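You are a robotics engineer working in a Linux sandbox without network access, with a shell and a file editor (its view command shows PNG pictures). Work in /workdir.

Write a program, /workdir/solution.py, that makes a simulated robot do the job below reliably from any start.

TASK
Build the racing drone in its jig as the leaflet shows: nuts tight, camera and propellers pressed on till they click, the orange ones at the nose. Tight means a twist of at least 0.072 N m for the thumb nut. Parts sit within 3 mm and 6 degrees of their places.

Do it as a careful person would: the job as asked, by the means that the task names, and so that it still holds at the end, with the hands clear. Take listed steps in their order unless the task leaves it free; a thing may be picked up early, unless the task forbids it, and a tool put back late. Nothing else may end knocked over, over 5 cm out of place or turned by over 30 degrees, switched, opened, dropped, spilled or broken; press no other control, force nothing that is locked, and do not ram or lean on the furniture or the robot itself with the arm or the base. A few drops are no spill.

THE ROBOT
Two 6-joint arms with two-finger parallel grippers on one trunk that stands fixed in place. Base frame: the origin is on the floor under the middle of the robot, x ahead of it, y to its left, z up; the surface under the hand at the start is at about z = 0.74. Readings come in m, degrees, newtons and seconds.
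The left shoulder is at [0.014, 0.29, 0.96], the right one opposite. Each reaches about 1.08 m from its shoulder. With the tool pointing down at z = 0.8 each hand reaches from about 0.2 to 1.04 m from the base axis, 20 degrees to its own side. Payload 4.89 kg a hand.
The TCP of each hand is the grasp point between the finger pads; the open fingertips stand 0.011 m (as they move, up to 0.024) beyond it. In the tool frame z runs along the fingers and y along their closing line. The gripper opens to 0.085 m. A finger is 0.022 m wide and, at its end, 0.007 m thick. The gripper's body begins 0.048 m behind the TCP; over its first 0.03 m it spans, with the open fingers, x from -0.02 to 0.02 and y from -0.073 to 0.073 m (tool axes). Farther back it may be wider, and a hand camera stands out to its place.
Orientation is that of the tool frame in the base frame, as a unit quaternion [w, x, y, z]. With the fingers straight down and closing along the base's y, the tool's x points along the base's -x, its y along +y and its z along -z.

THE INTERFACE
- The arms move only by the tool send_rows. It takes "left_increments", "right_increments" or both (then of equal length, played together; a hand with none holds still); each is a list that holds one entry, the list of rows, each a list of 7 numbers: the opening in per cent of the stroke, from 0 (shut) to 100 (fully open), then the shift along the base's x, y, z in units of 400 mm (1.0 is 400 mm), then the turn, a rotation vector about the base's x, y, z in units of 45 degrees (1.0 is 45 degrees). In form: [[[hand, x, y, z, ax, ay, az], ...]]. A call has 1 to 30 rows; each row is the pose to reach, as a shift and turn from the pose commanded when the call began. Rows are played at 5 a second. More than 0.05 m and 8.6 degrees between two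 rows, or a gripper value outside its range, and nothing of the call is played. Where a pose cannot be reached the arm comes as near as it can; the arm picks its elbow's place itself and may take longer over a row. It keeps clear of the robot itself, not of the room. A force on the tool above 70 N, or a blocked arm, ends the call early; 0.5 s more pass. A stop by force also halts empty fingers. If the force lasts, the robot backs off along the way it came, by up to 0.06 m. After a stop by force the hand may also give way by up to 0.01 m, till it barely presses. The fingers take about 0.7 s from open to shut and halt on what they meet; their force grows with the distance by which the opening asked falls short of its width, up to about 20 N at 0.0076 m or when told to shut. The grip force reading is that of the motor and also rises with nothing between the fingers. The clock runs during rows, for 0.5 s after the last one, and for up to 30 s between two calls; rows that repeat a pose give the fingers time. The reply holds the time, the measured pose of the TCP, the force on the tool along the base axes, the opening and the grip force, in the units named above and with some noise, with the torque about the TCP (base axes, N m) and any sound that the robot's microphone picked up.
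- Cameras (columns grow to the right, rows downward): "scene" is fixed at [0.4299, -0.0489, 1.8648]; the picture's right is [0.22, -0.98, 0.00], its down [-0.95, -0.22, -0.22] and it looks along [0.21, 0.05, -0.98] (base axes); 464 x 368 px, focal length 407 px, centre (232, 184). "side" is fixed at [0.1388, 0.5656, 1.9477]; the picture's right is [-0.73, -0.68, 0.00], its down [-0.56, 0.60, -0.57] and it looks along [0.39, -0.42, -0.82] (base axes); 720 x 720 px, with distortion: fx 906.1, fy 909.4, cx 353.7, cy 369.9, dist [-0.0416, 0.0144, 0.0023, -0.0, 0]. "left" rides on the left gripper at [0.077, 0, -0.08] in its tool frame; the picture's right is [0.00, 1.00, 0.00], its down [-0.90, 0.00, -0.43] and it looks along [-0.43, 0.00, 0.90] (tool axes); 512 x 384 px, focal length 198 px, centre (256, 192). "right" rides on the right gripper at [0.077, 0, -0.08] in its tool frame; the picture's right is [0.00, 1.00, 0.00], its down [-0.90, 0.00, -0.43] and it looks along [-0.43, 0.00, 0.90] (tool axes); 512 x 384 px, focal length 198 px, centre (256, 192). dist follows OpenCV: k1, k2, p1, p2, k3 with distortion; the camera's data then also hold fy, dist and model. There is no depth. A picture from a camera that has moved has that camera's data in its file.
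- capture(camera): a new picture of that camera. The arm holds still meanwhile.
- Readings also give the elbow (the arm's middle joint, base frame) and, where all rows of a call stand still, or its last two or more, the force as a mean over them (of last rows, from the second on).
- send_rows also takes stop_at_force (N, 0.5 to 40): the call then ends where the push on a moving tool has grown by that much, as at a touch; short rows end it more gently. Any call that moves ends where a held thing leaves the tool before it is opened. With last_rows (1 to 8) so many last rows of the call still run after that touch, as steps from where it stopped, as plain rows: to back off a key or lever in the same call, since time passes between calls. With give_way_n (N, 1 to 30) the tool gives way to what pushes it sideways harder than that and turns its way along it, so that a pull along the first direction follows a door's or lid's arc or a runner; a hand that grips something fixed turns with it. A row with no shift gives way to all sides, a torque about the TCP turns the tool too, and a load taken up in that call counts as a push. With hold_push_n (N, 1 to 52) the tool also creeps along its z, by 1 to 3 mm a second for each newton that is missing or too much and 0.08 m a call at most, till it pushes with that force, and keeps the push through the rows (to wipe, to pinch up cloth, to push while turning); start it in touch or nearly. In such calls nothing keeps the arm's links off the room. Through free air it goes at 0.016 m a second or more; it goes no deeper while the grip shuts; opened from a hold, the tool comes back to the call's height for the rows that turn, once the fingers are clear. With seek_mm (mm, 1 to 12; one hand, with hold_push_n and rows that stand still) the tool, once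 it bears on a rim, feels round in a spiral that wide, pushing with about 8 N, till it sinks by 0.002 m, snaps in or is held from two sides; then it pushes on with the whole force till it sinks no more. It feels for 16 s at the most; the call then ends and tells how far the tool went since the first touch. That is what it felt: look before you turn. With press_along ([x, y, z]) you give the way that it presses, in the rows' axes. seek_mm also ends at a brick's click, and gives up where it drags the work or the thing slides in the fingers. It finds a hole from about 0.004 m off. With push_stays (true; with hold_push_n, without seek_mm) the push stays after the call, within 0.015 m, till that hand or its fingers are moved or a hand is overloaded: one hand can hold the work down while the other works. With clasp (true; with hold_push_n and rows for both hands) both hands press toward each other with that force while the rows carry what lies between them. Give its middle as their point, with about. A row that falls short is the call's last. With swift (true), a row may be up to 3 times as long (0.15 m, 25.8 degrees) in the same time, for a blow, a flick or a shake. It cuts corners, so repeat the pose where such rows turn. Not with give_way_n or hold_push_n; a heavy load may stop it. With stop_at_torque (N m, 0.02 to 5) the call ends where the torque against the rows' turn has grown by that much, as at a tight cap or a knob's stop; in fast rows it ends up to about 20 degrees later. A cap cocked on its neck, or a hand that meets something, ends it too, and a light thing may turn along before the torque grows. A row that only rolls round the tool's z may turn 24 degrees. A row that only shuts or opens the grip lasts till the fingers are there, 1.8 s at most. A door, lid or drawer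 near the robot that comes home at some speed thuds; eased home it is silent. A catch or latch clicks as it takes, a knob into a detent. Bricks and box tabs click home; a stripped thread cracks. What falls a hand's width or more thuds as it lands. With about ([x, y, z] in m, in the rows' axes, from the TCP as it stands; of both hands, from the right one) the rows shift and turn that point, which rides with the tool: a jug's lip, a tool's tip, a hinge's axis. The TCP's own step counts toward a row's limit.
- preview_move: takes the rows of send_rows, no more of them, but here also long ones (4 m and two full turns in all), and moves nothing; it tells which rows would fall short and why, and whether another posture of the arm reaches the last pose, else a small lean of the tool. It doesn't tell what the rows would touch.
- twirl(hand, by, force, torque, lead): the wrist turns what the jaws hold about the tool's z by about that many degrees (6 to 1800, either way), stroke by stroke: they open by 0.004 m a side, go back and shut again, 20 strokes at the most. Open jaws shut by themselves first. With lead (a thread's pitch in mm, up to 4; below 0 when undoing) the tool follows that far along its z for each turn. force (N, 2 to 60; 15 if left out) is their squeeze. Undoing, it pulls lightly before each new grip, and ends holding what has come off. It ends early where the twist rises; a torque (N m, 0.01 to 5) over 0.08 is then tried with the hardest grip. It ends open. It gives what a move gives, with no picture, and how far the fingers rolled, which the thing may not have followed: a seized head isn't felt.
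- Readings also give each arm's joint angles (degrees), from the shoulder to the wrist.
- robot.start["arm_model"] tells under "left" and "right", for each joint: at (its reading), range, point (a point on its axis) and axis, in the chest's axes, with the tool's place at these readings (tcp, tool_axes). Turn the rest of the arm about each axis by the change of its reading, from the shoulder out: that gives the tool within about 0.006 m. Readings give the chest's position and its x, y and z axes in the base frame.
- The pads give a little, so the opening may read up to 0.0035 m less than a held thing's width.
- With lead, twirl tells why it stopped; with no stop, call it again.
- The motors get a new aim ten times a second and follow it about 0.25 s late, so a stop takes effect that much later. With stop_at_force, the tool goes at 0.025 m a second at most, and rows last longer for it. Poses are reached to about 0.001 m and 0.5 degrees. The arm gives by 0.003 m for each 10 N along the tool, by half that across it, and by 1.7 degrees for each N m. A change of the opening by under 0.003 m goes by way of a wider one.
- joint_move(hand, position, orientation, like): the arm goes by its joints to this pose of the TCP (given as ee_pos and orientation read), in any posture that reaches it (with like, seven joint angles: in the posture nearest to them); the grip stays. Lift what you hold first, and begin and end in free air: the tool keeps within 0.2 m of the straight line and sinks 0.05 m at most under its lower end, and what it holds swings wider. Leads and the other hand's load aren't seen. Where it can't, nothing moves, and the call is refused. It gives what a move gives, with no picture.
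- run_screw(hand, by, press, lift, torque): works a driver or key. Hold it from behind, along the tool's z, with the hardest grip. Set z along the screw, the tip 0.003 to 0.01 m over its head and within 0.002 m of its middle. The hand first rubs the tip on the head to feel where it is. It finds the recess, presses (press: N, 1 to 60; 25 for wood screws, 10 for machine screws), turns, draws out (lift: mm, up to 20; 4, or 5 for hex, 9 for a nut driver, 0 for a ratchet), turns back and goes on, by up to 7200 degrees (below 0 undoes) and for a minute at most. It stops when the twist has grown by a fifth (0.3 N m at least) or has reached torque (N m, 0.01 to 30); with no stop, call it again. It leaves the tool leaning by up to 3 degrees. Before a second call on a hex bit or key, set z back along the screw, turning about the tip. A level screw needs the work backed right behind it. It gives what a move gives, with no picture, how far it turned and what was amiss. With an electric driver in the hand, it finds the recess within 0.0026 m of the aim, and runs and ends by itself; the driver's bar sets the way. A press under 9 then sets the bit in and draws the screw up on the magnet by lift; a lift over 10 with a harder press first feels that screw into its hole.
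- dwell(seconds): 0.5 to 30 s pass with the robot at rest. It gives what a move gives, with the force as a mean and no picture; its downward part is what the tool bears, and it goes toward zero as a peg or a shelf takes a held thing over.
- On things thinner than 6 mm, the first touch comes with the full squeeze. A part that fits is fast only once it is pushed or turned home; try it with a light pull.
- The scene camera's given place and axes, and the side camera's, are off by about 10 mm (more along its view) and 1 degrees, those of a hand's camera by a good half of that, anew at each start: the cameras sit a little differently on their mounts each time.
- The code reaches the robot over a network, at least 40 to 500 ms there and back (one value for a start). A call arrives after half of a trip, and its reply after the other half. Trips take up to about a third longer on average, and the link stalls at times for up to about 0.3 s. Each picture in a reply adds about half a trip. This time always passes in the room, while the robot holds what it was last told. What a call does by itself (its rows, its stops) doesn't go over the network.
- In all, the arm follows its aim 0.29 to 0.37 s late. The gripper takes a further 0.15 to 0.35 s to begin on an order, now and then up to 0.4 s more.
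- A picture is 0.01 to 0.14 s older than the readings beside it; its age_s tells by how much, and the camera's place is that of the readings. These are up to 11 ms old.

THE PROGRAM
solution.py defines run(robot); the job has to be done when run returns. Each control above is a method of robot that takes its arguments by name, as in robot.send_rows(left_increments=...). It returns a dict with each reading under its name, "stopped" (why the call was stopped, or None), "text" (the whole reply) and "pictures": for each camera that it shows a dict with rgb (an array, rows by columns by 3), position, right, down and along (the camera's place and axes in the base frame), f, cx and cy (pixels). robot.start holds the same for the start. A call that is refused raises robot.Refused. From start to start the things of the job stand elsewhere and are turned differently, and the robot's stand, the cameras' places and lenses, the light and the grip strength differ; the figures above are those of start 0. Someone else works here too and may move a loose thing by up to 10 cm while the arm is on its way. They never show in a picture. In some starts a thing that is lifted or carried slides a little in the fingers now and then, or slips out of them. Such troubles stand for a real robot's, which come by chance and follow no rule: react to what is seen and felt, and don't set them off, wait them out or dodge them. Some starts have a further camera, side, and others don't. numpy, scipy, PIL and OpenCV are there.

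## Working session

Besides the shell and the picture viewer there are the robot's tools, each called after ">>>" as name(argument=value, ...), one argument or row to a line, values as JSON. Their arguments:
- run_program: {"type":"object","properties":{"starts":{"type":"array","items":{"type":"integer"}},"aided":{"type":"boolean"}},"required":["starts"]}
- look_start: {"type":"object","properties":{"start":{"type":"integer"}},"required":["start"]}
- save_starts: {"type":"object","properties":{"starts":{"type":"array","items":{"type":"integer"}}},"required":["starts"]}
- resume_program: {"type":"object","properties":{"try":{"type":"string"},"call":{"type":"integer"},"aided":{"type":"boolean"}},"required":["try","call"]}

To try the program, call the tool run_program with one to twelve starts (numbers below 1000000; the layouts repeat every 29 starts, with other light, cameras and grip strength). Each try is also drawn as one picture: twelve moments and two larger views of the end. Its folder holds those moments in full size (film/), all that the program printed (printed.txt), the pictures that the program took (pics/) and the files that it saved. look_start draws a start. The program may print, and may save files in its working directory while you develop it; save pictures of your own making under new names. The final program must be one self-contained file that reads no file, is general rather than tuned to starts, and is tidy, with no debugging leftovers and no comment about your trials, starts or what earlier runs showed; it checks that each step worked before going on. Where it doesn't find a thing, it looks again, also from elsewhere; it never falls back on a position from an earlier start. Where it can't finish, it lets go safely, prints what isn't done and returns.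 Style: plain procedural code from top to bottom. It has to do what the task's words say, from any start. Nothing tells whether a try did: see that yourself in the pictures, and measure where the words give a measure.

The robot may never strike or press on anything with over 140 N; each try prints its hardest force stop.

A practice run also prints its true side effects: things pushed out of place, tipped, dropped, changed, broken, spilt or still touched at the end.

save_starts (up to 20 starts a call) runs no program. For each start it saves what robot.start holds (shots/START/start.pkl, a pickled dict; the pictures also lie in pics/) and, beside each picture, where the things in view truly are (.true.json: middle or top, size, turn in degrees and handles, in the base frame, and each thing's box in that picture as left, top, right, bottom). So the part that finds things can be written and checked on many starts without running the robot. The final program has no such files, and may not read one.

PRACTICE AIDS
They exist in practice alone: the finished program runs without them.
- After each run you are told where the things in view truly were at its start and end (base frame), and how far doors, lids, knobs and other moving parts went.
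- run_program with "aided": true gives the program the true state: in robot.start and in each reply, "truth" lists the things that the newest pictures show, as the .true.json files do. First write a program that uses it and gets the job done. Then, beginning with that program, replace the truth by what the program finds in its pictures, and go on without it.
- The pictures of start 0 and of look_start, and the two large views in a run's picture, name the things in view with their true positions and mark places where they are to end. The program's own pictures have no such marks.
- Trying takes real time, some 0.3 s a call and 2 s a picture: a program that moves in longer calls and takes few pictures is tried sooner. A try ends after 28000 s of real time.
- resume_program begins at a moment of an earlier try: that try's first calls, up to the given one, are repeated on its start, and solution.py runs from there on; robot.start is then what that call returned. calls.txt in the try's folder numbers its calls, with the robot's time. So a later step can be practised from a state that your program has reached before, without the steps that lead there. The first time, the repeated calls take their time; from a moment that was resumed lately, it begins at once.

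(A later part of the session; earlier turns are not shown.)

>>> run_program(
  starts=[3,9,10,23],
  aided=true,
)

```text
start 3: the program ran to its end; ended at 64 s after 50 calls; force stops 0; side effects: none; picture: runs/006_start3/film.png
truly, at the start (base frame, m): motor arm middle [0.516, 0.255, 0.757], turned 157.0 degrees; motor arm middle [0.954, 0.408, 0.757], turned -95.0 degrees; motor arm middle [0.817, 0.463, 0.757], turned -146.0 degrees; motor arm middle [0.782, 0.26, 0.757], turned -67.0 degrees; speed controller middle [0.511, 0.132, 0.744], turned -16.0 degrees; flight controller middle [0.592, 0.386, 0.744], turned -90.0 degrees; standoff middle [0.673, -0.431, 0.755], turned -105.0 degrees; standoff middle [0.649, -0.35, 0.765], turned 12.0 degrees; standoff middle [0.653, -0.104, 0.746], turned -174.0 degrees; standoff middle [0.6, -0.244, 0.755], turned -18.0 degrees; top plate middle [0.637, -0.334, 0.745], turned -90.0 degrees; push-on propeller middle [0.533, -0.194, 0.748], turned 79.0 degrees; push-on propeller middle [0.694, -0.193, 0.748], turned -102.0 degrees; push-on propeller middle [0.637, -0.197, 0.748], turned -87.0 degrees; push-on propeller middle [0.747, -0.247, 0.748], turned -84.0 degrees; thumb nut middle [0.862, -0.232, 0.745], turned -23.0 degrees
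truly, at the end (base frame, m): motor arm middle [0.516, 0.255, 0.757], turned 157.0 degrees; motor arm middle [0.954, 0.408, 0.757], turned -95.0 degrees; motor arm middle [0.817, 0.463, 0.757], turned -146.0 degrees; motor arm middle [0.782, 0.26, 0.757], turned -67.0 degrees; speed controller middle [0.511, 0.132, 0.744], turned -16.0 degrees; flight controller middle [0.592, 0.386, 0.744], turned -90.0 degrees; standoff middle [0.673, -0.431, 0.755], turned -105.0 degrees; standoff middle [0.649, -0.35, 0.765], turned 12.0 degrees; standoff middle [0.653, -0.104, 0.746], turned -174.0 degrees; standoff middle [0.6, -0.244, 0.755], turned -18.0 degrees; top plate middle [0.637, -0.334, 0.745], turned -90.0 degrees; push-on propeller middle [0.533, -0.194, 0.748], turned 79.0 degrees; push-on propeller middle [0.694, -0.193, 0.748], turned -102.0 degrees; push-on propeller middle [0.637, -0.197, 0.748], turned -87.0 degrees; push-on propeller middle [0.747, -0.247, 0.748], turned -84.0 degrees; thumb nut middle [0.768, -0.339, 0.745], turned 72.0 degrees
real 53 cpu 1 #50 t=63.9 up: at [400.2 -99.7 779.7] err [-0.1  1.  -0.6] [-0.19 -0.17  0.47] F [0.1 0.4 0.3] M [-0.01, 0.01, 0.01] gap 42.2 0.1

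start 9: the program ran to its end; ended at 73 s after 50 calls; force stops 0; side effects: none; picture: runs/006_start9/film.png
truly, at the start (base frame, m): motor arm middle [0.854, 0.05, 0.757], turned 104.0 degrees; motor arm middle [0.913, 0.398, 0.757], turned 174.0 degrees; motor arm middle [0.527, 0.009, 0.757], turned 63.0 degrees; motor arm middle [0.502, 0.16, 0.757], turned 47.0 degrees; speed controller middle [0.727, 0.303, 0.744], turned -88.0 degrees; flight controller middle [0.795, 0.179, 0.744], turned 48.0 degrees; standoff middle [0.576, -0.112, 0.755], turned -87.0 degrees; standoff middle [0.88, -0.306, 0.765], turned -81.0 degrees; standoff middle [0.949, -0.248, 0.755], turned -164.0 degrees; standoff middle [0.481, -0.197, 0.755], turned -131.0 degrees; top plate middle [0.728, -0.456, 0.745], turned 8.0 degrees; push-on propeller middle [0.586, -0.256, 0.748], turned -86.0 degrees; push-on propeller middle [0.749, -0.263, 0.748], turned -98.0 degrees; push-on propeller middle [0.663, -0.281, 0.748], turned -93.0 degrees; push-on propeller middle [0.798, -0.251, 0.748], turned -90.0 degrees; thumb nut middle [0.766, -0.366, 0.745], turned 33.0 degrees
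truly, at the end (base frame, m): motor arm middle [0.854, 0.05, 0.757], turned 104.0 degrees; motor arm middle [0.913, 0.398, 0.757], turned 174.0 degrees; motor arm middle [0.527, 0.009, 0.757], turned 63.0 degrees; motor arm middle [0.502, 0.16, 0.757], turned 47.0 degrees; speed controller middle [0.727, 0.303, 0.744], turned -88.0 degrees; flight controller middle [0.795, 0.179, 0.744], turned 48.0 degrees; standoff middle [0.576, -0.112, 0.755], turned -87.0 degrees; standoff middle [0.88, -0.306, 0.765], turned -81.0 degrees; standoff middle [0.949, -0.248, 0.755], turned -164.0 degrees; standoff middle [0.481, -0.197, 0.755], turned -131.0 degrees; top plate middle [0.728, -0.456, 0.745], turned 8.0 degrees; push-on propeller middle [0.586, -0.256, 0.748], turned -86.0 degrees; push-on propeller middle [0.749, -0.263, 0.748], turned -98.0 degrees; push-on propeller middle [0.663, -0.281, 0.748], turned -93.0 degrees; push-on propeller middle [0.798, -0.251, 0.748], turned -90.0 degrees; thumb nut middle [0.766, -0.366, 0.745], turned 33.0 degrees
real 55 cpu 1 #50 t=72.7 up: at [399.8 -99.8 780.9] err [-0.1  0.1  0.7] [-0.  0. -0.] F [-0.6 -0.2  0.3] M [0.01, -0.03, 0.0] gap 42.0 0.0

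start 10: the program ran to its end; ended at 65 s after 50 calls; force stops 0; side effects: none; picture: runs/006_start10/film.png
truly, at the start (base frame, m): motor arm middle [0.652, 0.413, 0.757], turned -71.0 degrees; motor arm middle [0.8, 0.371, 0.757], turned -102.0 degrees; motor arm middle [0.778, -0.002, 0.757], turned 71.0 degrees; motor arm middle [0.538, 0.345, 0.757], turned -68.0 degrees; speed controller middle [0.437, 0.135, 0.744], turned -147.0 degrees; flight controller middle [0.532, 0.23, 0.744], turned 76.0 degrees; standoff middle [0.532, -0.207, 0.755], turned 158.0 degrees; standoff middle [0.53, -0.167, 0.755], turned -168.0 degrees; standoff middle [0.594, 0.086, 0.763], turned -150.0 degrees; standoff middle [0.703, -0.377, 0.755], turned -160.0 degrees; top plate middle [0.581, -0.43, 0.745], turned -160.0 degrees; push-on propeller middle [0.473, -0.313, 0.748], turned 68.0 degrees; push-on propeller middle [0.652, -0.198, 0.748], turned -96.0 degrees; push-on propeller middle [0.478, -0.076, 0.748], turned -89.0 degrees; push-on propeller middle [0.698, -0.234, 0.748], turned -84.0 degrees; thumb nut middle [0.609, -0.322, 0.745], turned -108.0 degrees
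truly, at the end (base frame, m): motor arm middle [0.652, 0.413, 0.757], turned -71.0 degrees; motor arm middle [0.8, 0.371, 0.757], turned -102.0 degrees; motor arm middle [0.778, -0.002, 0.757], turned 71.0 degrees; motor arm middle [0.538, 0.345, 0.757], turned -68.0 degrees; speed controller middle [0.437, 0.135, 0.744], turned -147.0 degrees; flight controller middle [0.532, 0.23, 0.744], turned 76.0 degrees; standoff middle [0.532, -0.207, 0.755], turned 158.0 degrees; standoff middle [0.53, -0.167, 0.755], turned -168.0 degrees; standoff middle [0.594, 0.086, 0.763], turned -150.0 degrees; top plate middle [0.581, -0.43, 0.745], turned -160.0 degrees; push-on propeller middle [0.473, -0.313, 0.748], turned 68.0 degrees; push-on propeller middle [0.652, -0.198, 0.748], turned -96.0 degrees; push-on propeller middle [0.478, -0.076, 0.748], turned -89.0 degrees; push-on propeller middle [0.698, -0.234, 0.748], turned -84.0 degrees; thumb nut middle [0.609, -0.322, 0.745], turned -108.0 degrees; thumb nut middle [0.859, -0.224, 0.745], turned -52.0 degrees
real 54 cpu 1 #50 t=65.3 up: at [400.8 -99.9 781.3] err [0.4 0.8 1.1] [ 0. -0. -0.] F [-0.7  0.1  0.3] M [-0.02, 0.08, 0.0] gap 42.2 0.0

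start 23: the program ran to its end; ended at 84 s after 50 calls; force stops 0; side effects: none; picture: runs/006_start23/film.png
truly, at the start (base frame, m): motor arm middle [0.557, 0.153, 0.757], turned 24.0 degrees; motor arm middle [0.602, 0.269, 0.757], turned -9.0 degrees; motor arm middle [0.882, 0.367, 0.757], turned 163.0 degrees; motor arm middle [0.906, 0.215, 0.757], turned -75.0 degrees; speed controller middle [0.617, 0.352, 0.744], turned 65.0 degrees; flight controller middle [0.745, 0.176, 0.744], turned -109.0 degrees; standoff middle [0.69, -0.391, 0.755], turned 70.0 degrees; standoff middle [0.826, -0.324, 0.746], turned -85.0 degrees; standoff middle [0.611, -0.361, 0.755], turned -97.0 degrees; standoff middle [0.806, -0.051, 0.763], turned 122.0 degrees; top plate middle [0.763, -0.328, 0.745], turned -88.0 degrees; push-on propeller middle [0.652, -0.181, 0.748], turned -79.0 degrees; push-on propeller middle [0.791, -0.194, 0.748], turned -88.0 degrees; push-on propeller middle [0.716, -0.188, 0.748], turned -76.0 degrees; push-on propeller middle [0.852, -0.185, 0.748], turned 85.0 degrees; thumb nut middle [0.867, -0.309, 0.745], turned 77.0 degrees
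truly, at the end (base frame, m): motor arm middle [0.557, 0.153, 0.757], turned 24.0 degrees; motor arm middle [0.602, 0.269, 0.757], turned -9.0 degrees; motor arm middle [0.882, 0.367, 0.757], turned 163.0 degrees; motor arm middle [0.906, 0.215, 0.757], turned -75.0 degrees; speed controller middle [0.617, 0.352, 0.744], turned 65.0 degrees; flight controller middle [0.745, 0.176, 0.744], turned -109.0 degrees; standoff middle [0.69, -0.391, 0.755], turned 70.0 degrees; standoff middle [0.826, -0.324, 0.746], turned -85.0 degrees; standoff middle [0.611, -0.361, 0.755], turned -97.0 degrees; standoff middle [0.806, -0.051, 0.763], turned 122.0 degrees; top plate middle [0.763, -0.328, 0.745], turned -88.0 degrees; push-on propeller middle [0.652, -0.181, 0.748], turned -79.0 degrees; push-on propeller middle [0.791, -0.194, 0.748], turned -88.0 degrees; push-on propeller middle [0.716, -0.188, 0.748], turned -76.0 degrees; push-on propeller middle [0.852, -0.185, 0.748], turned 85.0 degrees; thumb nut middle [0.959, -0.393, 0.745], turned 29.0 degrees
real 63 cpu 1 #50 t=83.7 up: at [ 399.2 -100.   780.6] err [ 0.1 -0.5  0.2] [-0.11 -0.03 -0.  ] F [-0.4 -0.1 -0.1] M [0.01, 0.01, -0.01] gap 42.1 0.0
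```

```bash
cd /workdir; ls runs; cat runs/*_start3/out.txt | cut -c1-330
```

```text
003_start0
004_start0
005_start0
006_start10
006_start23
006_start3
006_start9
#1 t=2.1 survey: at [ 500.7  250.9 1011.2] err [0.7 0.9 1.2] [0. 0. 0.] F [ 0.9 -0.1  0.2] M [-0.01, 0.01, 0.01] gap 85.2 0.0
4.500227564075165 4.500227564075165 358.4795281081689 [4.5, -2.3, 0.0, 111.9, 109.6, 90.0, 4.5] [  43.79  426.29 1384.77] [0.0421, 0.4148, 1.385]
#3 t=4.2 survey: at [ 689.2  250.3 1010.7] err [-0.8  0.3  0.7] [ 0.  0. -0.] F [-0.4 -1.3 -0.3] M [0.02, 0.02, 0.02] gap 85.2 0.1
3.2280768749676474 3.228076874967648 204.7925399564392 [3.2, 22.0, 0.0, 83.0, 105.0, 90.0, 3.2] [ 219.15  416.03 1354.19] [0.2164, 0.4049, 1.3538]
#5 t=6.3 survey: at [ 859.6  250.8 1009.9] err [-0.4  0.8 -0.1] [-0.24  0.07  0.09] F [ 0.3 -0.8  0.7] M [0.02, 0.0, -0.01] gap 85.2 0.1
2.608525817333094 2.689884369238198 106.75154095900666 [2.6, 39.7, 0.0, 59.3, 110.9, 90.3, 2.6] [ 331.35  412.64 1287.16] [0.3313, 0.4031, 1.2844]
#8 t=11.1 survey: at [ 502.4 -251.5 1011.2] err [ 2.4 -1.5  1.2] [0. 0. 0.] F [-1.  -0.5  0. ] M [-0.02, 0.01, 0.0] gap 85.2 0.1
4.407936373419008 4.407936373419007 357.3770587325713 [4.4, -2.1, 0.0, 111.6, 109.6, 90.0, 4.4] [  45.23 -426.15 1384.83] [0.0423, -0.4179, 1.3858]
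#10 t=13.2 survey: at [ 690.7 -250.7 1009.7] err [ 0.7 -0.7 -0.3] [-0.  0.  0.] F [ 0.4 -0.1 -0.2] M [-0.02, 0.01, -0.02] gap 85.2 0.0
3.184706602337972 3.184706602337972 204.06178553357165 [3.2, 22.2, 0.0, 82.8, 105.0, 90.0, 3.2] [ 220.63 -416.07 1353.59] [0.2211, -0.4025, 1.3548]
#12 t=15.4 survey: at [ 858.7 -247.1 1008.9] err [-1.3  2.9 -1.1] [0.11 0.18 0.01] F [-0.2 -0.8  0.4] M [-0.01, -0.02, -0.02] gap 85.2 0.0
2.9225039447315884 2.8723791868627035 106.58170288002827 [2.9, 39.8, 0.0, 59.2, 110.8, 90.5, 2.9] [ 331.81 -411.13 1286.74] [0.3313, -0.3986, 1.2872]
#15 t=20.9 rest0: at [ 400.5 -100.3  860.8] err [ 0.5 -0.3  0.8] [ 0.06 -0.22  0.02] F [-0.1  0.5  0.4] M [-0.01, 0.01, 0.01] gap 85.2 0.1
#16 t=22.0 dwell: at [ 400.8 -100.5  861. ] err [ 0.8 -0.5  1. ] [ 0.17 -0.19  0.02] F [ 0.2  0.3 -0.6] M [0.01, 0.02, -0.01] gap 85.2 0.1
#17 t=23.1 dwell: at [ 400.8 -100.5  861. ] err [ 0.8 -0.5  1. ] [ 0.17 -0.19  0.02] F [ 0.6 -1.   0.1] M [0.03, -0.04, -0.02] gap 85.2 0.0
#18 t=24.1 dwell: at [ 400.8 -100.5  861. ] err [ 0.8 -0.5  1. ] [ 0.17 -0.19  0.02] F [-0.6  0.2 -1. ] M [-0.01, 0.0, -0.03] gap 85.2 0.1
#19 t=25.2 dwell: at [ 400.8 -100.5  861. ] err [ 0.8 -0.5  1. ] [ 0.17 -0.19  0.02] F [-0.3 -0.7 -0.6] M [0.03, -0.02, 0.02] gap 85.2 0.0
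#20 t=26.2 dwell: at [ 400.8 -100.5  861. ] err [ 0.8 -0.5  1. ] [ 0.17 -0.19  0.02] F [0.2 0.1 0.2] M [-0.01, 0.01, 0.03] gap 85.2 0.1
#21 t=27.2 step(1, 0, 0): at [ 401.7 -100.5  862.2] err [ 0.7 -0.5  2.2] [ 0.17 -0.19  0.02] F [-0.6  0.2  0.2] M [-0.01, 0.01, 0.03] gap 85.2 0.0
#22 t=28.3 step(0, 1, 0): at [401.6 -99.6 862.1] err [ 0.6 -0.6  2.1] [ 0.17 -0.19  0.02] F [-0.3  0.5  1.2] M [0.02, -0.03, 0.0] gap 85.2 0.0
#23 t=29.3 step(0, 0, 1): at [401.6 -98.5 862.1] err [0.6 0.5 1.1] [ 0.17 -0.19  0.02] F [-0.5  0.1  0.2] M [0.05, -0.03, -0.01] gap 85.2 0.0
#24 t=30.3 step(0.3, 0, 0): at [401.6 -98.5 862.1] err [0.3 0.5 1.1] [ 0.17 -0.19  0.02] F [ 0.2 -0.2  0.3] M [-0.01, -0.03, -0.03] gap 85.2 0.1
#25 t=31.4 step(0, -0.3, 0): at [401.2 -98.8 861.7] err [-0.1  0.5  0.7] [ 0.17 -0.19  0.02] F [-0.5 -0.4  0.2] M [0.02, 0.02, -0.04] gap 85.2 0.1
#26 t=32.4 step(0.3, 0, 0): at [401.2 -98.8 861.7] err [-0.4  0.5  0.7] [ 0.17 -0.19  0.02] F [ 0.  -0.1  0.2] M [0.0, -0.01, 0.01] gap 85.2 0.0
#27 t=33.4 step(0, -0.3, 0): at [401.4 -99.7 861.6] err [-0.2 -0.1  0.6] [ 0.17 -0.19  0.02] F [ 0.7 -0.3  0.6] M [-0.01, 0.0, 0.03] gap 85.2 0.0
#28 t=34.4 step(-5, 0, 0): at [397.2 -99.2 862.8] err [0.6 0.4 1.8] [ 0.17 -0.19  0.02] F [ 0.2  1.5 -0.3] M [0.06, 0.03, -0.01] gap 85.2 0.1
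#29 t=35.5 step(0, 5, 0): at [396.7 -94.1 861.4] err [0.1 0.5 0.4] [ 0.17 -0.19  0.02] F [-0.3  0.2 -1.2] M [0.01, -0.03, 0.02] gap 85.2 0.1
#30 t=37.5 above: at [ 399.2 -100.4  769.9] err [-0.8  -0.4  -0.34] [-0.3  -0.2  -0.09] F [ 0.2  0.2 -0.4] M [0.0, 0.0, 0.0] gap 0.0 16.1
#32 t=39.9 touch: at [ 399.6 -100.3  764.1] err [0. 0. 0.] [-0.  0. -0.] F [-0.6 -0.6  0.4] M [-0.06, 0.0, 0.02] gap 0.0 15.9 stopped in row 9 (right hand): the force on the tool changed by as much as was asked; the commanded pose now lies on the row's line, as far along as the tool got
764.2363520850167
#33 t=40.9 dwell: at [ 398.7 -100.3  763.7] err [-0.9  0.  -0.4] [-0.  0. -0.] F [ 0.4 -0.4  0.5] M [0.02, 0.01, 0.0] gap 0.0 16.2
#34 t=42.4 down1: at [ 398.7 -100.3  763.7] err [-0.9  0.   0.6] [-0. -0. -0.] F [ 0.1 -0.6  2.9] M [0.02, 0.03, 0.01] gap 0.0 16.4
#35 t=43.8 down2: at [ 398.7 -100.3  763.7] err [-0.9  0.   1.6] [-0. -0.  0.] F [-1.3 -1.3  5.1] M [-0.02, 0.03, -0.01] gap 0.0 15.9
#36 t=45.2 up: at [400.1 -99.6 782.3] err [0.5 0.7 0.2] [-0. -0. -0.] F [-0.3 -0.5 -0.2] M [0.01, 0.01, 0.0] gap 0.0 16.0
#37 t=46.8 above: at [401.1 -98.7 771. ] err [1.1  1.3  0.55] [ 0.25 -0.05 -0.09] F [-0.7 -0.2  0.2] M [-0.02, -0.02, -0.04] gap 16.0 0.1
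#39 t=49.4 touch: at [400.5 -99.4 764.3] err [0. 0. 0.] [0. 0. 0.] F [0.2 0.2 0. ] M [-0.01, 0.0, 0.02] gap 16.0 0.1 stopped in row 9 (right hand): the force on the tool changed by as much as was asked; the commanded pose now lies on the row's line, as far along as the tool got
764.4456264653803
#40 t=50.4 dwell: at [400.5 -99.4 764.3] err [0. 0. 0.] [0. 0. 0.] F [-0.4 -0.4 -0.1] M [0.01, 0.0, -0.01] gap 16.0 0.1
#41 t=51.8 down1: at [401.4 -99.2 764.3] err [0.9 0.2 1. ] [-0.03  0.11  0.  ] F [-1.6 -0.6  3.3] M [-0.06, 0.04, -0.01] gap 15.8 0.0
#42 t=53.3 down2: at [401.3 -99.2 764.3] err [0.8 0.2 2. ] [-0.08 -0.14 -0.  ] F [-0.9  0.3  7.7] M [-0.05, 0.1, -0.02] gap 15.8 0.0
#43 t=54.7 up: at [400.1 -99.4 782.9] err [-0.4  0.   0.6] [0.02 0.36 0.  ] F [-0.6  0.1 -0.7] M [-0.01, 0.04, -0.03] gap 16.2 0.0
#44 t=56.3 above: at [ 400.1 -100.8  768.1] err [ 0.1  -0.8  -0.27] [ 0.27  0.31 -0.09] F [-0.7  0.  -0.6] M [0.01, -0.02, 0.01] gap 42.1 0.0
#46 t=58.5 touch: at [ 400.3 -100.7  762.3] err [0. 0. 0.] [ 0.  0. -0.] F [-0.1  0.6  1.2] M [0.01, -0.02, 0.04] gap 42.1 0.0 stopped in row 8 (right hand): the force on the tool changed by as much as was asked; the commanded pose now lies on the row's line, as far along as the tool got
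762.3714727996285
#47 t=59.6 dwell: at [ 400.4 -100.7  762.3] err [0.1 0.  0. ] [ 0.  0. -0.] F [ 0.3  0.9 -0.1] M [0.0, -0.01, 0.0] gap 42.1 0.1
#48 t=61.0 down1: at [ 400.3 -100.7  762.2] err [0.  0.  0.9] [ 0.03 -0.11 -0.  ] F [-0.4  0.2  2.4] M [-0.03, -0.04, -0.02] gap 42.1 0.3
#49 t=62.4 down2: at [ 400.3 -100.6  762.1] err [0.  0.1 1.8] [-0.08 -0.14 -0.  ] F [-0.8  0.7  5.9] M [-0.12, -0.05, 0.01] gap 42.6 0.4
#50 t=63.9 up: at [400.2 -99.7 779.7] err [-0.1  1.  -0.6] [-0.19 -0.17  0.47] F [0.1 0.4 0.3] M [-0.01, 0.01, 0.01] gap 42.2 0.1
```

```bash
cd /workdir; ls; ls src dev runs; cat src/a_base.py; cat src/z_log.py; cat src/x1.py; cat mk.sh
```

```text
__pycache__
dev
mk.sh
pics
runs
shots
solution.py
src
start0
tmp
dev:
cal5.py
f_base.py
f_jig.py
fitdev.py
geo.py
lib0.py
logs.py
mont.py
v1.py
v2.py
v3.py

runs:
003_start0
004_start0
005_start0
006_start10
006_start23
006_start3
006_start9

src:
a_base.py
x1.py
z_log.py
"""Builds the racing drone in its jig. Lengths are in mm and angles in degrees; poses are 4 x 4 matrices."""
import cv2
import numpy as np
from scipy.ndimage import map_coordinates
from scipy.spatial.transform import Rotation

HANDS = ("left", "right")
CORNERS = ((1, 1), (-1, 1), (-1, -1), (1, -1))
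W = {}  # all that is known of the robot and the bench


# ---------------------------------------------------------------- poses

def pose(place=(0, 0, 0), turn=(0, 0, 0)):
    """The pose at a place, turned by a rotation vector."""
    result = np.eye(4)
    result[:3, :3] = Rotation.from_rotvec(turn, degrees=True).as_matrix()
    result[:3, 3] = place
    return result


def flat(x, y, z, yaw=0.0):
    return pose((x, y, z), (0, 0, yaw))


def inverse(frame):
    return np.linalg.inv(frame)


def apply(frame, points):
    return np.asarray(points, float) @ frame[:3, :3].T + frame[:3, 3]


def turn_of(frame):
    return Rotation.from_matrix(frame[:3, :3]).as_rotvec(degrees=True)


def yaw_of(frame):
    return np.degrees(np.arctan2(frame[1, 0] - frame[0, 1], frame[0, 0] + frame[1, 1]))


def raised(frame, height):
    return pose((0, 0, height)) @ frame


def length(vector):
    return np.linalg.norm(vector, axis=-1)


def unit(vector):
    return vector / (length(vector)[..., None] + 1e-12)


def wrapped(angle):
    return (angle + 180) % 360 - 180


def apart(first, second):
    """The distance and the angle between two poses."""
    return length(first[:3, 3] - second[:3, 3]), length(turn_of(first @ inverse(second)))


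DOWN = pose(turn=(0, 180, 0))
LENS = pose((77, 0, -80), (0, -25.45, 0)) @ flat(0, 0, 0, 90)


def hand_pose(place, yaw=0.0, lean=(0, 0)):
    """The tool pointing down with its camera behind it as seen along yaw, then leant about the base's x and y."""
    return pose(place, (lean[0], lean[1], 0)) @ flat(0, 0, 0, yaw) @ DOWN


def yaw_and_lean(tool):
    axis = np.cross((0, 0, -1), tool[:3, 2])
    lean = unit(axis) * np.degrees(np.arctan2(length(axis), -tool[2, 2]))
    return yaw_of(pose(turn=-lean) @ tool @ DOWN), lean[:2]


def reach_of_tips(gap):
    """How far the fingertips stand beyond the TCP at an opening."""
    return np.sqrt(57.5 ** 2 - (gap / 2 - 5.5) ** 2) - 33.0


# ---------------------------------------------------------------- the arms

UPPER_ARM, FOREARM, WRIST_OFFSET, WRIST_LINK, HAND_LENGTH = 425.0, 392.0, 134.0, 100.0, 242.0


def posture(hand, tool):
    """How the arm stands with its tool at a pose: spare reach, two joint angles and balls that enclose its links."""
    mirror = np.array([1, -1 if hand == "left" else 1, 1])
    root = W["root"][hand] * mirror
    tip, ahead, fingers = tool[:3, 3] * mirror, -tool[:3, 0] * mirror, tool[:3, 2] * mirror
    wrist = tip - HAND_LENGTH * fingers
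    out = wrist - root
    pan = np.arctan2(out[1], out[0]) - np.arcsin(min(1.0, WRIST_OFFSET / length(out[:2])))
    along, inward = np.array([np.cos(pan), np.sin(pan), 0]), np.array([-np.sin(pan), np.cos(pan), 0])
    link = unit(np.cross(fingers, inward))
    knuckle = wrist - WRIST_LINK * link
    run, rise = (knuckle - root) @ along, knuckle[2] - root[2]
    span = np.hypot(run, rise)
    bend = np.arccos(np.clip((span ** 2 - UPPER_ARM ** 2 - FOREARM ** 2) / (2 * UPPER_ARM * FOREARM), -1, 1))
    lift = np.arctan2(run, rise) - np.arctan2(FOREARM * np.sin(bend), UPPER_ARM + FOREARM * np.cos(bend))
    elbow = root + UPPER_ARM * (np.sin(lift) * along + np.array([0, 0, np.cos(lift)]))
    roll = np.arctan2(np.cross(link, ahead) @ fingers, link @ ahead)
    balls = np.array([elbow - 5 * inward, knuckle - 147 * inward, knuckle - 10 * link, wrist - 20 * fingers,
                      wrist + 80 * fingers]) * mirror
    return {"spare": UPPER_ARM + FOREARM - span, "pan": np.degrees(pan), "roll": np.degrees(roll),
            "balls": balls, "radii": np.array([58, 45, 45, 45, 45])}


def unwound_yaw(hand, tool):
    """The tool's yaw, counted so that the last joint gets from one such yaw to any other within its range."""
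    stance = posture(hand, tool)
    near = (stance["pan"] - stance["roll"]) * (-1 if hand == "left" else 1)
    return near + wrapped(yaw_and_lean(tool)[0] - near)


def note(reply):
    """Takes in the readings of a reply."""
    W["reply"] = reply
    for hand in HANDS:
        w, x, y, z = reply[hand + "_orientation"]
        turn = Rotation.from_quat([x, y, z, w]).as_rotvec(degrees=True)
        W["tool"][hand] = pose(1000 * np.array(reply[hand + "_ee_pos"]), turn)
        W["gap"][hand] = 1000 * reply[hand + "_finger_gap"]
        W["force"][hand] = np.array(reply[hand + "_wrist_force"])
    return reply


def play(hand, path, gap=None, **options):
    """Moves the tool through the poses of a path, a row each, until something stops it."""
    if gap is not None:
        W["grip"][hand] = float(np.clip(gap / 0.85, 0, 100))
    for first in range(0, len(path), 22):
        part, start = path[first:first + 22], W["aim"][hand]
        rows = [[W["grip"][hand], *((goal[:3, 3] - start[:3, 3]) / 400).tolist(),
                 *(turn_of(goal @ inverse(start)) / 45).tolist()] for goal in part]
        reply = note(W["robot"].send_rows(**{hand + "_increments": [rows]}, **options))
        W["aim"][hand] = part[-1]
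        distance, angle = apart(part[-1], W["tool"][hand])
        settled = first + 22 >= len(path)
        if reply["stopped"] or "hold_push_n" in options or (settled and (distance > 8 or angle > 3)):
            W["aim"][hand] = W["tool"][hand]
            break
    return reply


def line(hand, start, goal, step=40.0):
    """The poses on the straight way from one pose to another."""
    yaws = unwound_yaw(hand, start), unwound_yaw(hand, goal)
    leans = yaw_and_lean(start)[1], yaw_and_lean(goal)[1]
    turning = np.hypot(yaws[1] - yaws[0], length(leans[1] - leans[0]))
    count = int(np.ceil(max(apart(start, goal)[0] / step, turning / 7.5, 1)))
    return [hand_pose(start[:3, 3] * (1 - t) + goal[:3, 3] * t, yaws[0] * (1 - t) + yaws[1] * t,
                      leans[0] * (1 - t) + leans[1] * t) for t in np.arange(1, count + 1) / count]


def glide(hand, *goals, gap=None, step=40.0, rest=2, **options):
    """Moves straight from goal to goal and rests at the last one for some rows."""
    path = [W["aim"][hand]]
    for goal in goals:
        path += line(hand, path[-1], goal, step)
    return play(hand, path[1:] + [path[-1]] * rest, gap, **options)


def begin(robot):
    W.clear()
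    W.update(robot=robot, tool={}, gap={}, force={}, mount={hand: np.eye(4) for hand in HANDS},
             slips={hand: [] for hand in HANDS})
    start = note(robot.start)
    W["aim"] = dict(W["tool"])
    W["grip"] = {hand: min(100.0, W["gap"][hand] / 0.85) for hand in HANDS}
    W["root"] = {hand: 1000 * (np.array(start["arm_model"][hand]["point"][0]) + start["chest position"])
                 for hand in HANDS}


# ---------------------------------------------------------------- pictures

def look(hand):
    """A new picture from a hand's camera."""
    shot = W["robot"].capture(camera=hand)["pictures"][hand]
    turn = Rotation.from_matrix(np.array([shot["right"], shot["down"], shot["along"]]).T).as_rotvec(degrees=True)
    given = pose(1000 * np.array(shot["position"]), turn)
    read = W["tool"][hand] @ LENS
    W["slips"][hand].append(np.r_[given[:3, 3] - read[:3, 3], turn_of(given @ inverse(read))])
    return {"hand": hand, "given": given, "gap": W["gap"][hand], "rgb": shot["rgb"], "f": shot["f"],
            "centre": np.array([shot["cx"], shot["cy"]]) - 0.5, "channels": {}}


def tool_at(picture):
    """Where the tool stood for a picture. The camera's data are finer than the readings but have a steady offset."""
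    offset = np.mean(W["slips"][picture["hand"]], axis=0)
    lens = pose(turn=-offset[3:]) @ picture["given"]
    lens[:3, 3] = picture["given"][:3, 3] - offset[:3]
    return lens @ inverse(LENS)


def lens_at(picture):
    return tool_at(picture) @ LENS @ W["mount"][picture["hand"]]


def view_of(target, yaw, distance, pitch=0.0):
    """The tool pose whose camera has a target at a distance, in the free part of its picture."""
    tool = flat(0, 0, 0, yaw) @ pose(turn=(0, -pitch, 0)) @ DOWN
    return pose(target - apply(tool, LENS[:3, 3] + distance * np.array([-0.2, 0, 0.98]))) @ tool


# ---- development only
import pickle as _pk, time as _tm, traceback as _tb, sys as _sys
np.set_printoptions(suppress=True, linewidth=170, precision=2)
LOG = []
class _Spy:
    def __init__(s, robot):
        s._r = robot; s.start = robot.start; s.Refused = robot.Refused; LOG.append(("start", {}, robot.start))
    def __getattr__(s, name):
        def call(**kw):
            try:
                r = getattr(s._r, name)(**kw)
            except s.Refused as e:
                LOG.append((name, kw, {"refused": str(e)})); raise
            LOG.append((name, kw, r)); return r
        return call
def tag(t): LOG.append(("tag", {}, t))
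def extra(r): return [l for l in r["text"].split("\n") if not l.startswith(("left_", "right_", "chest", "clock", "stops so")) and "joints allow" not in l]
def say(hand, t=""):
    r = W["reply"]; e = W["tool"][hand][:3, 3] - W["aim"][hand][:3, 3]
    print(f"#{sum(l[0] not in ('tag','start') for l in LOG)} t={r['clock']} {t}: at", W["tool"][hand][:3, 3], "err", e, turn_of(W["tool"][hand] @ inverse(W["aim"][hand])), "F", W["force"][hand], "M", r[hand + "_torque"], "gap", round(W["gap"][hand], 1), r[hand + "_finger_force"], *extra(r))
_run = run
def run(robot):
    t = _tm.time(); out = _sys.stdout; _sys.stdout = open("out.txt", "w", buffering=1)
    try:
        _run(_Spy(robot))
    except Exception:
        _tb.print_exc(file=_sys.stdout); _tb.print_exc(limit=-2, file=out)
    finally:
        _sys.stdout.close(); _sys.stdout = out
        _pk.dump(LOG, open("log.pkl", "wb")); print("real", round(_tm.time() - t), "cpu", round(_tm.process_time()), "".join(open("out.txt").readlines()[-1:])[:300])
def run(robot):
    begin(robot)
    for hand,y in (("left",250),("right",-250)):
        for x,pitch in ((500,0),(690,0),(860,12)):
            glide(hand,hand_pose((x,y,1010),0,(0,-pitch))); say(hand,"survey"); tag("survey"); look(hand)
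            st=posture(hand,W["tool"][hand]); print(st["pan"],st["roll"],st["spare"],W["reply"][hand+"_joint angles"],st["balls"][0],W["reply"][hand+"_elbow"])
        glide(hand,hand_pose((480,y*1.3,1010),0))
    h="right"
    T=hand_pose((400,-100,860),30)
    glide(h,T,rest=0); say(h,"rest0")
    for i in range(5): note(robot.dwell(seconds=0.5)); say(h,"dwell")
    for d in ((1,0,0),(0,1,0),(0,0,1),(0.3,0,0),(0,-0.3,0),(0.3,0,0),(0,-0.3,0),(-5,0,0),(0,5,0)):
        glide(h,pose(d)@W["aim"][h],rest=1); say(h,f"step{d}")
    for gap in (0,16,42):
        glide(h,hand_pose((400,-100,740+reach_of_tips(gap)+6),30),gap=gap,rest=4); say(h,"above"); tag("gap"); look(h)
        glide(h,raised(W["aim"][h],-12),step=1,rest=0,stop_at_force=4); say(h,"touch"); print(740+reach_of_tips(gap))
        note(robot.dwell(seconds=0.5)); say(h,"dwell")
        glide(h,raised(W["aim"][h],-1),rest=3); say(h,"down1")
        glide(h,raised(W["aim"][h],-1),rest=3); say(h,"down2")
        glide(h,raised(W["aim"][h],20),rest=3); say(h,"up")
#!/bin/bash
cd /workdir/src; cat "$@" > ../solution.py; python3 -m py_compile ../solution.py
```

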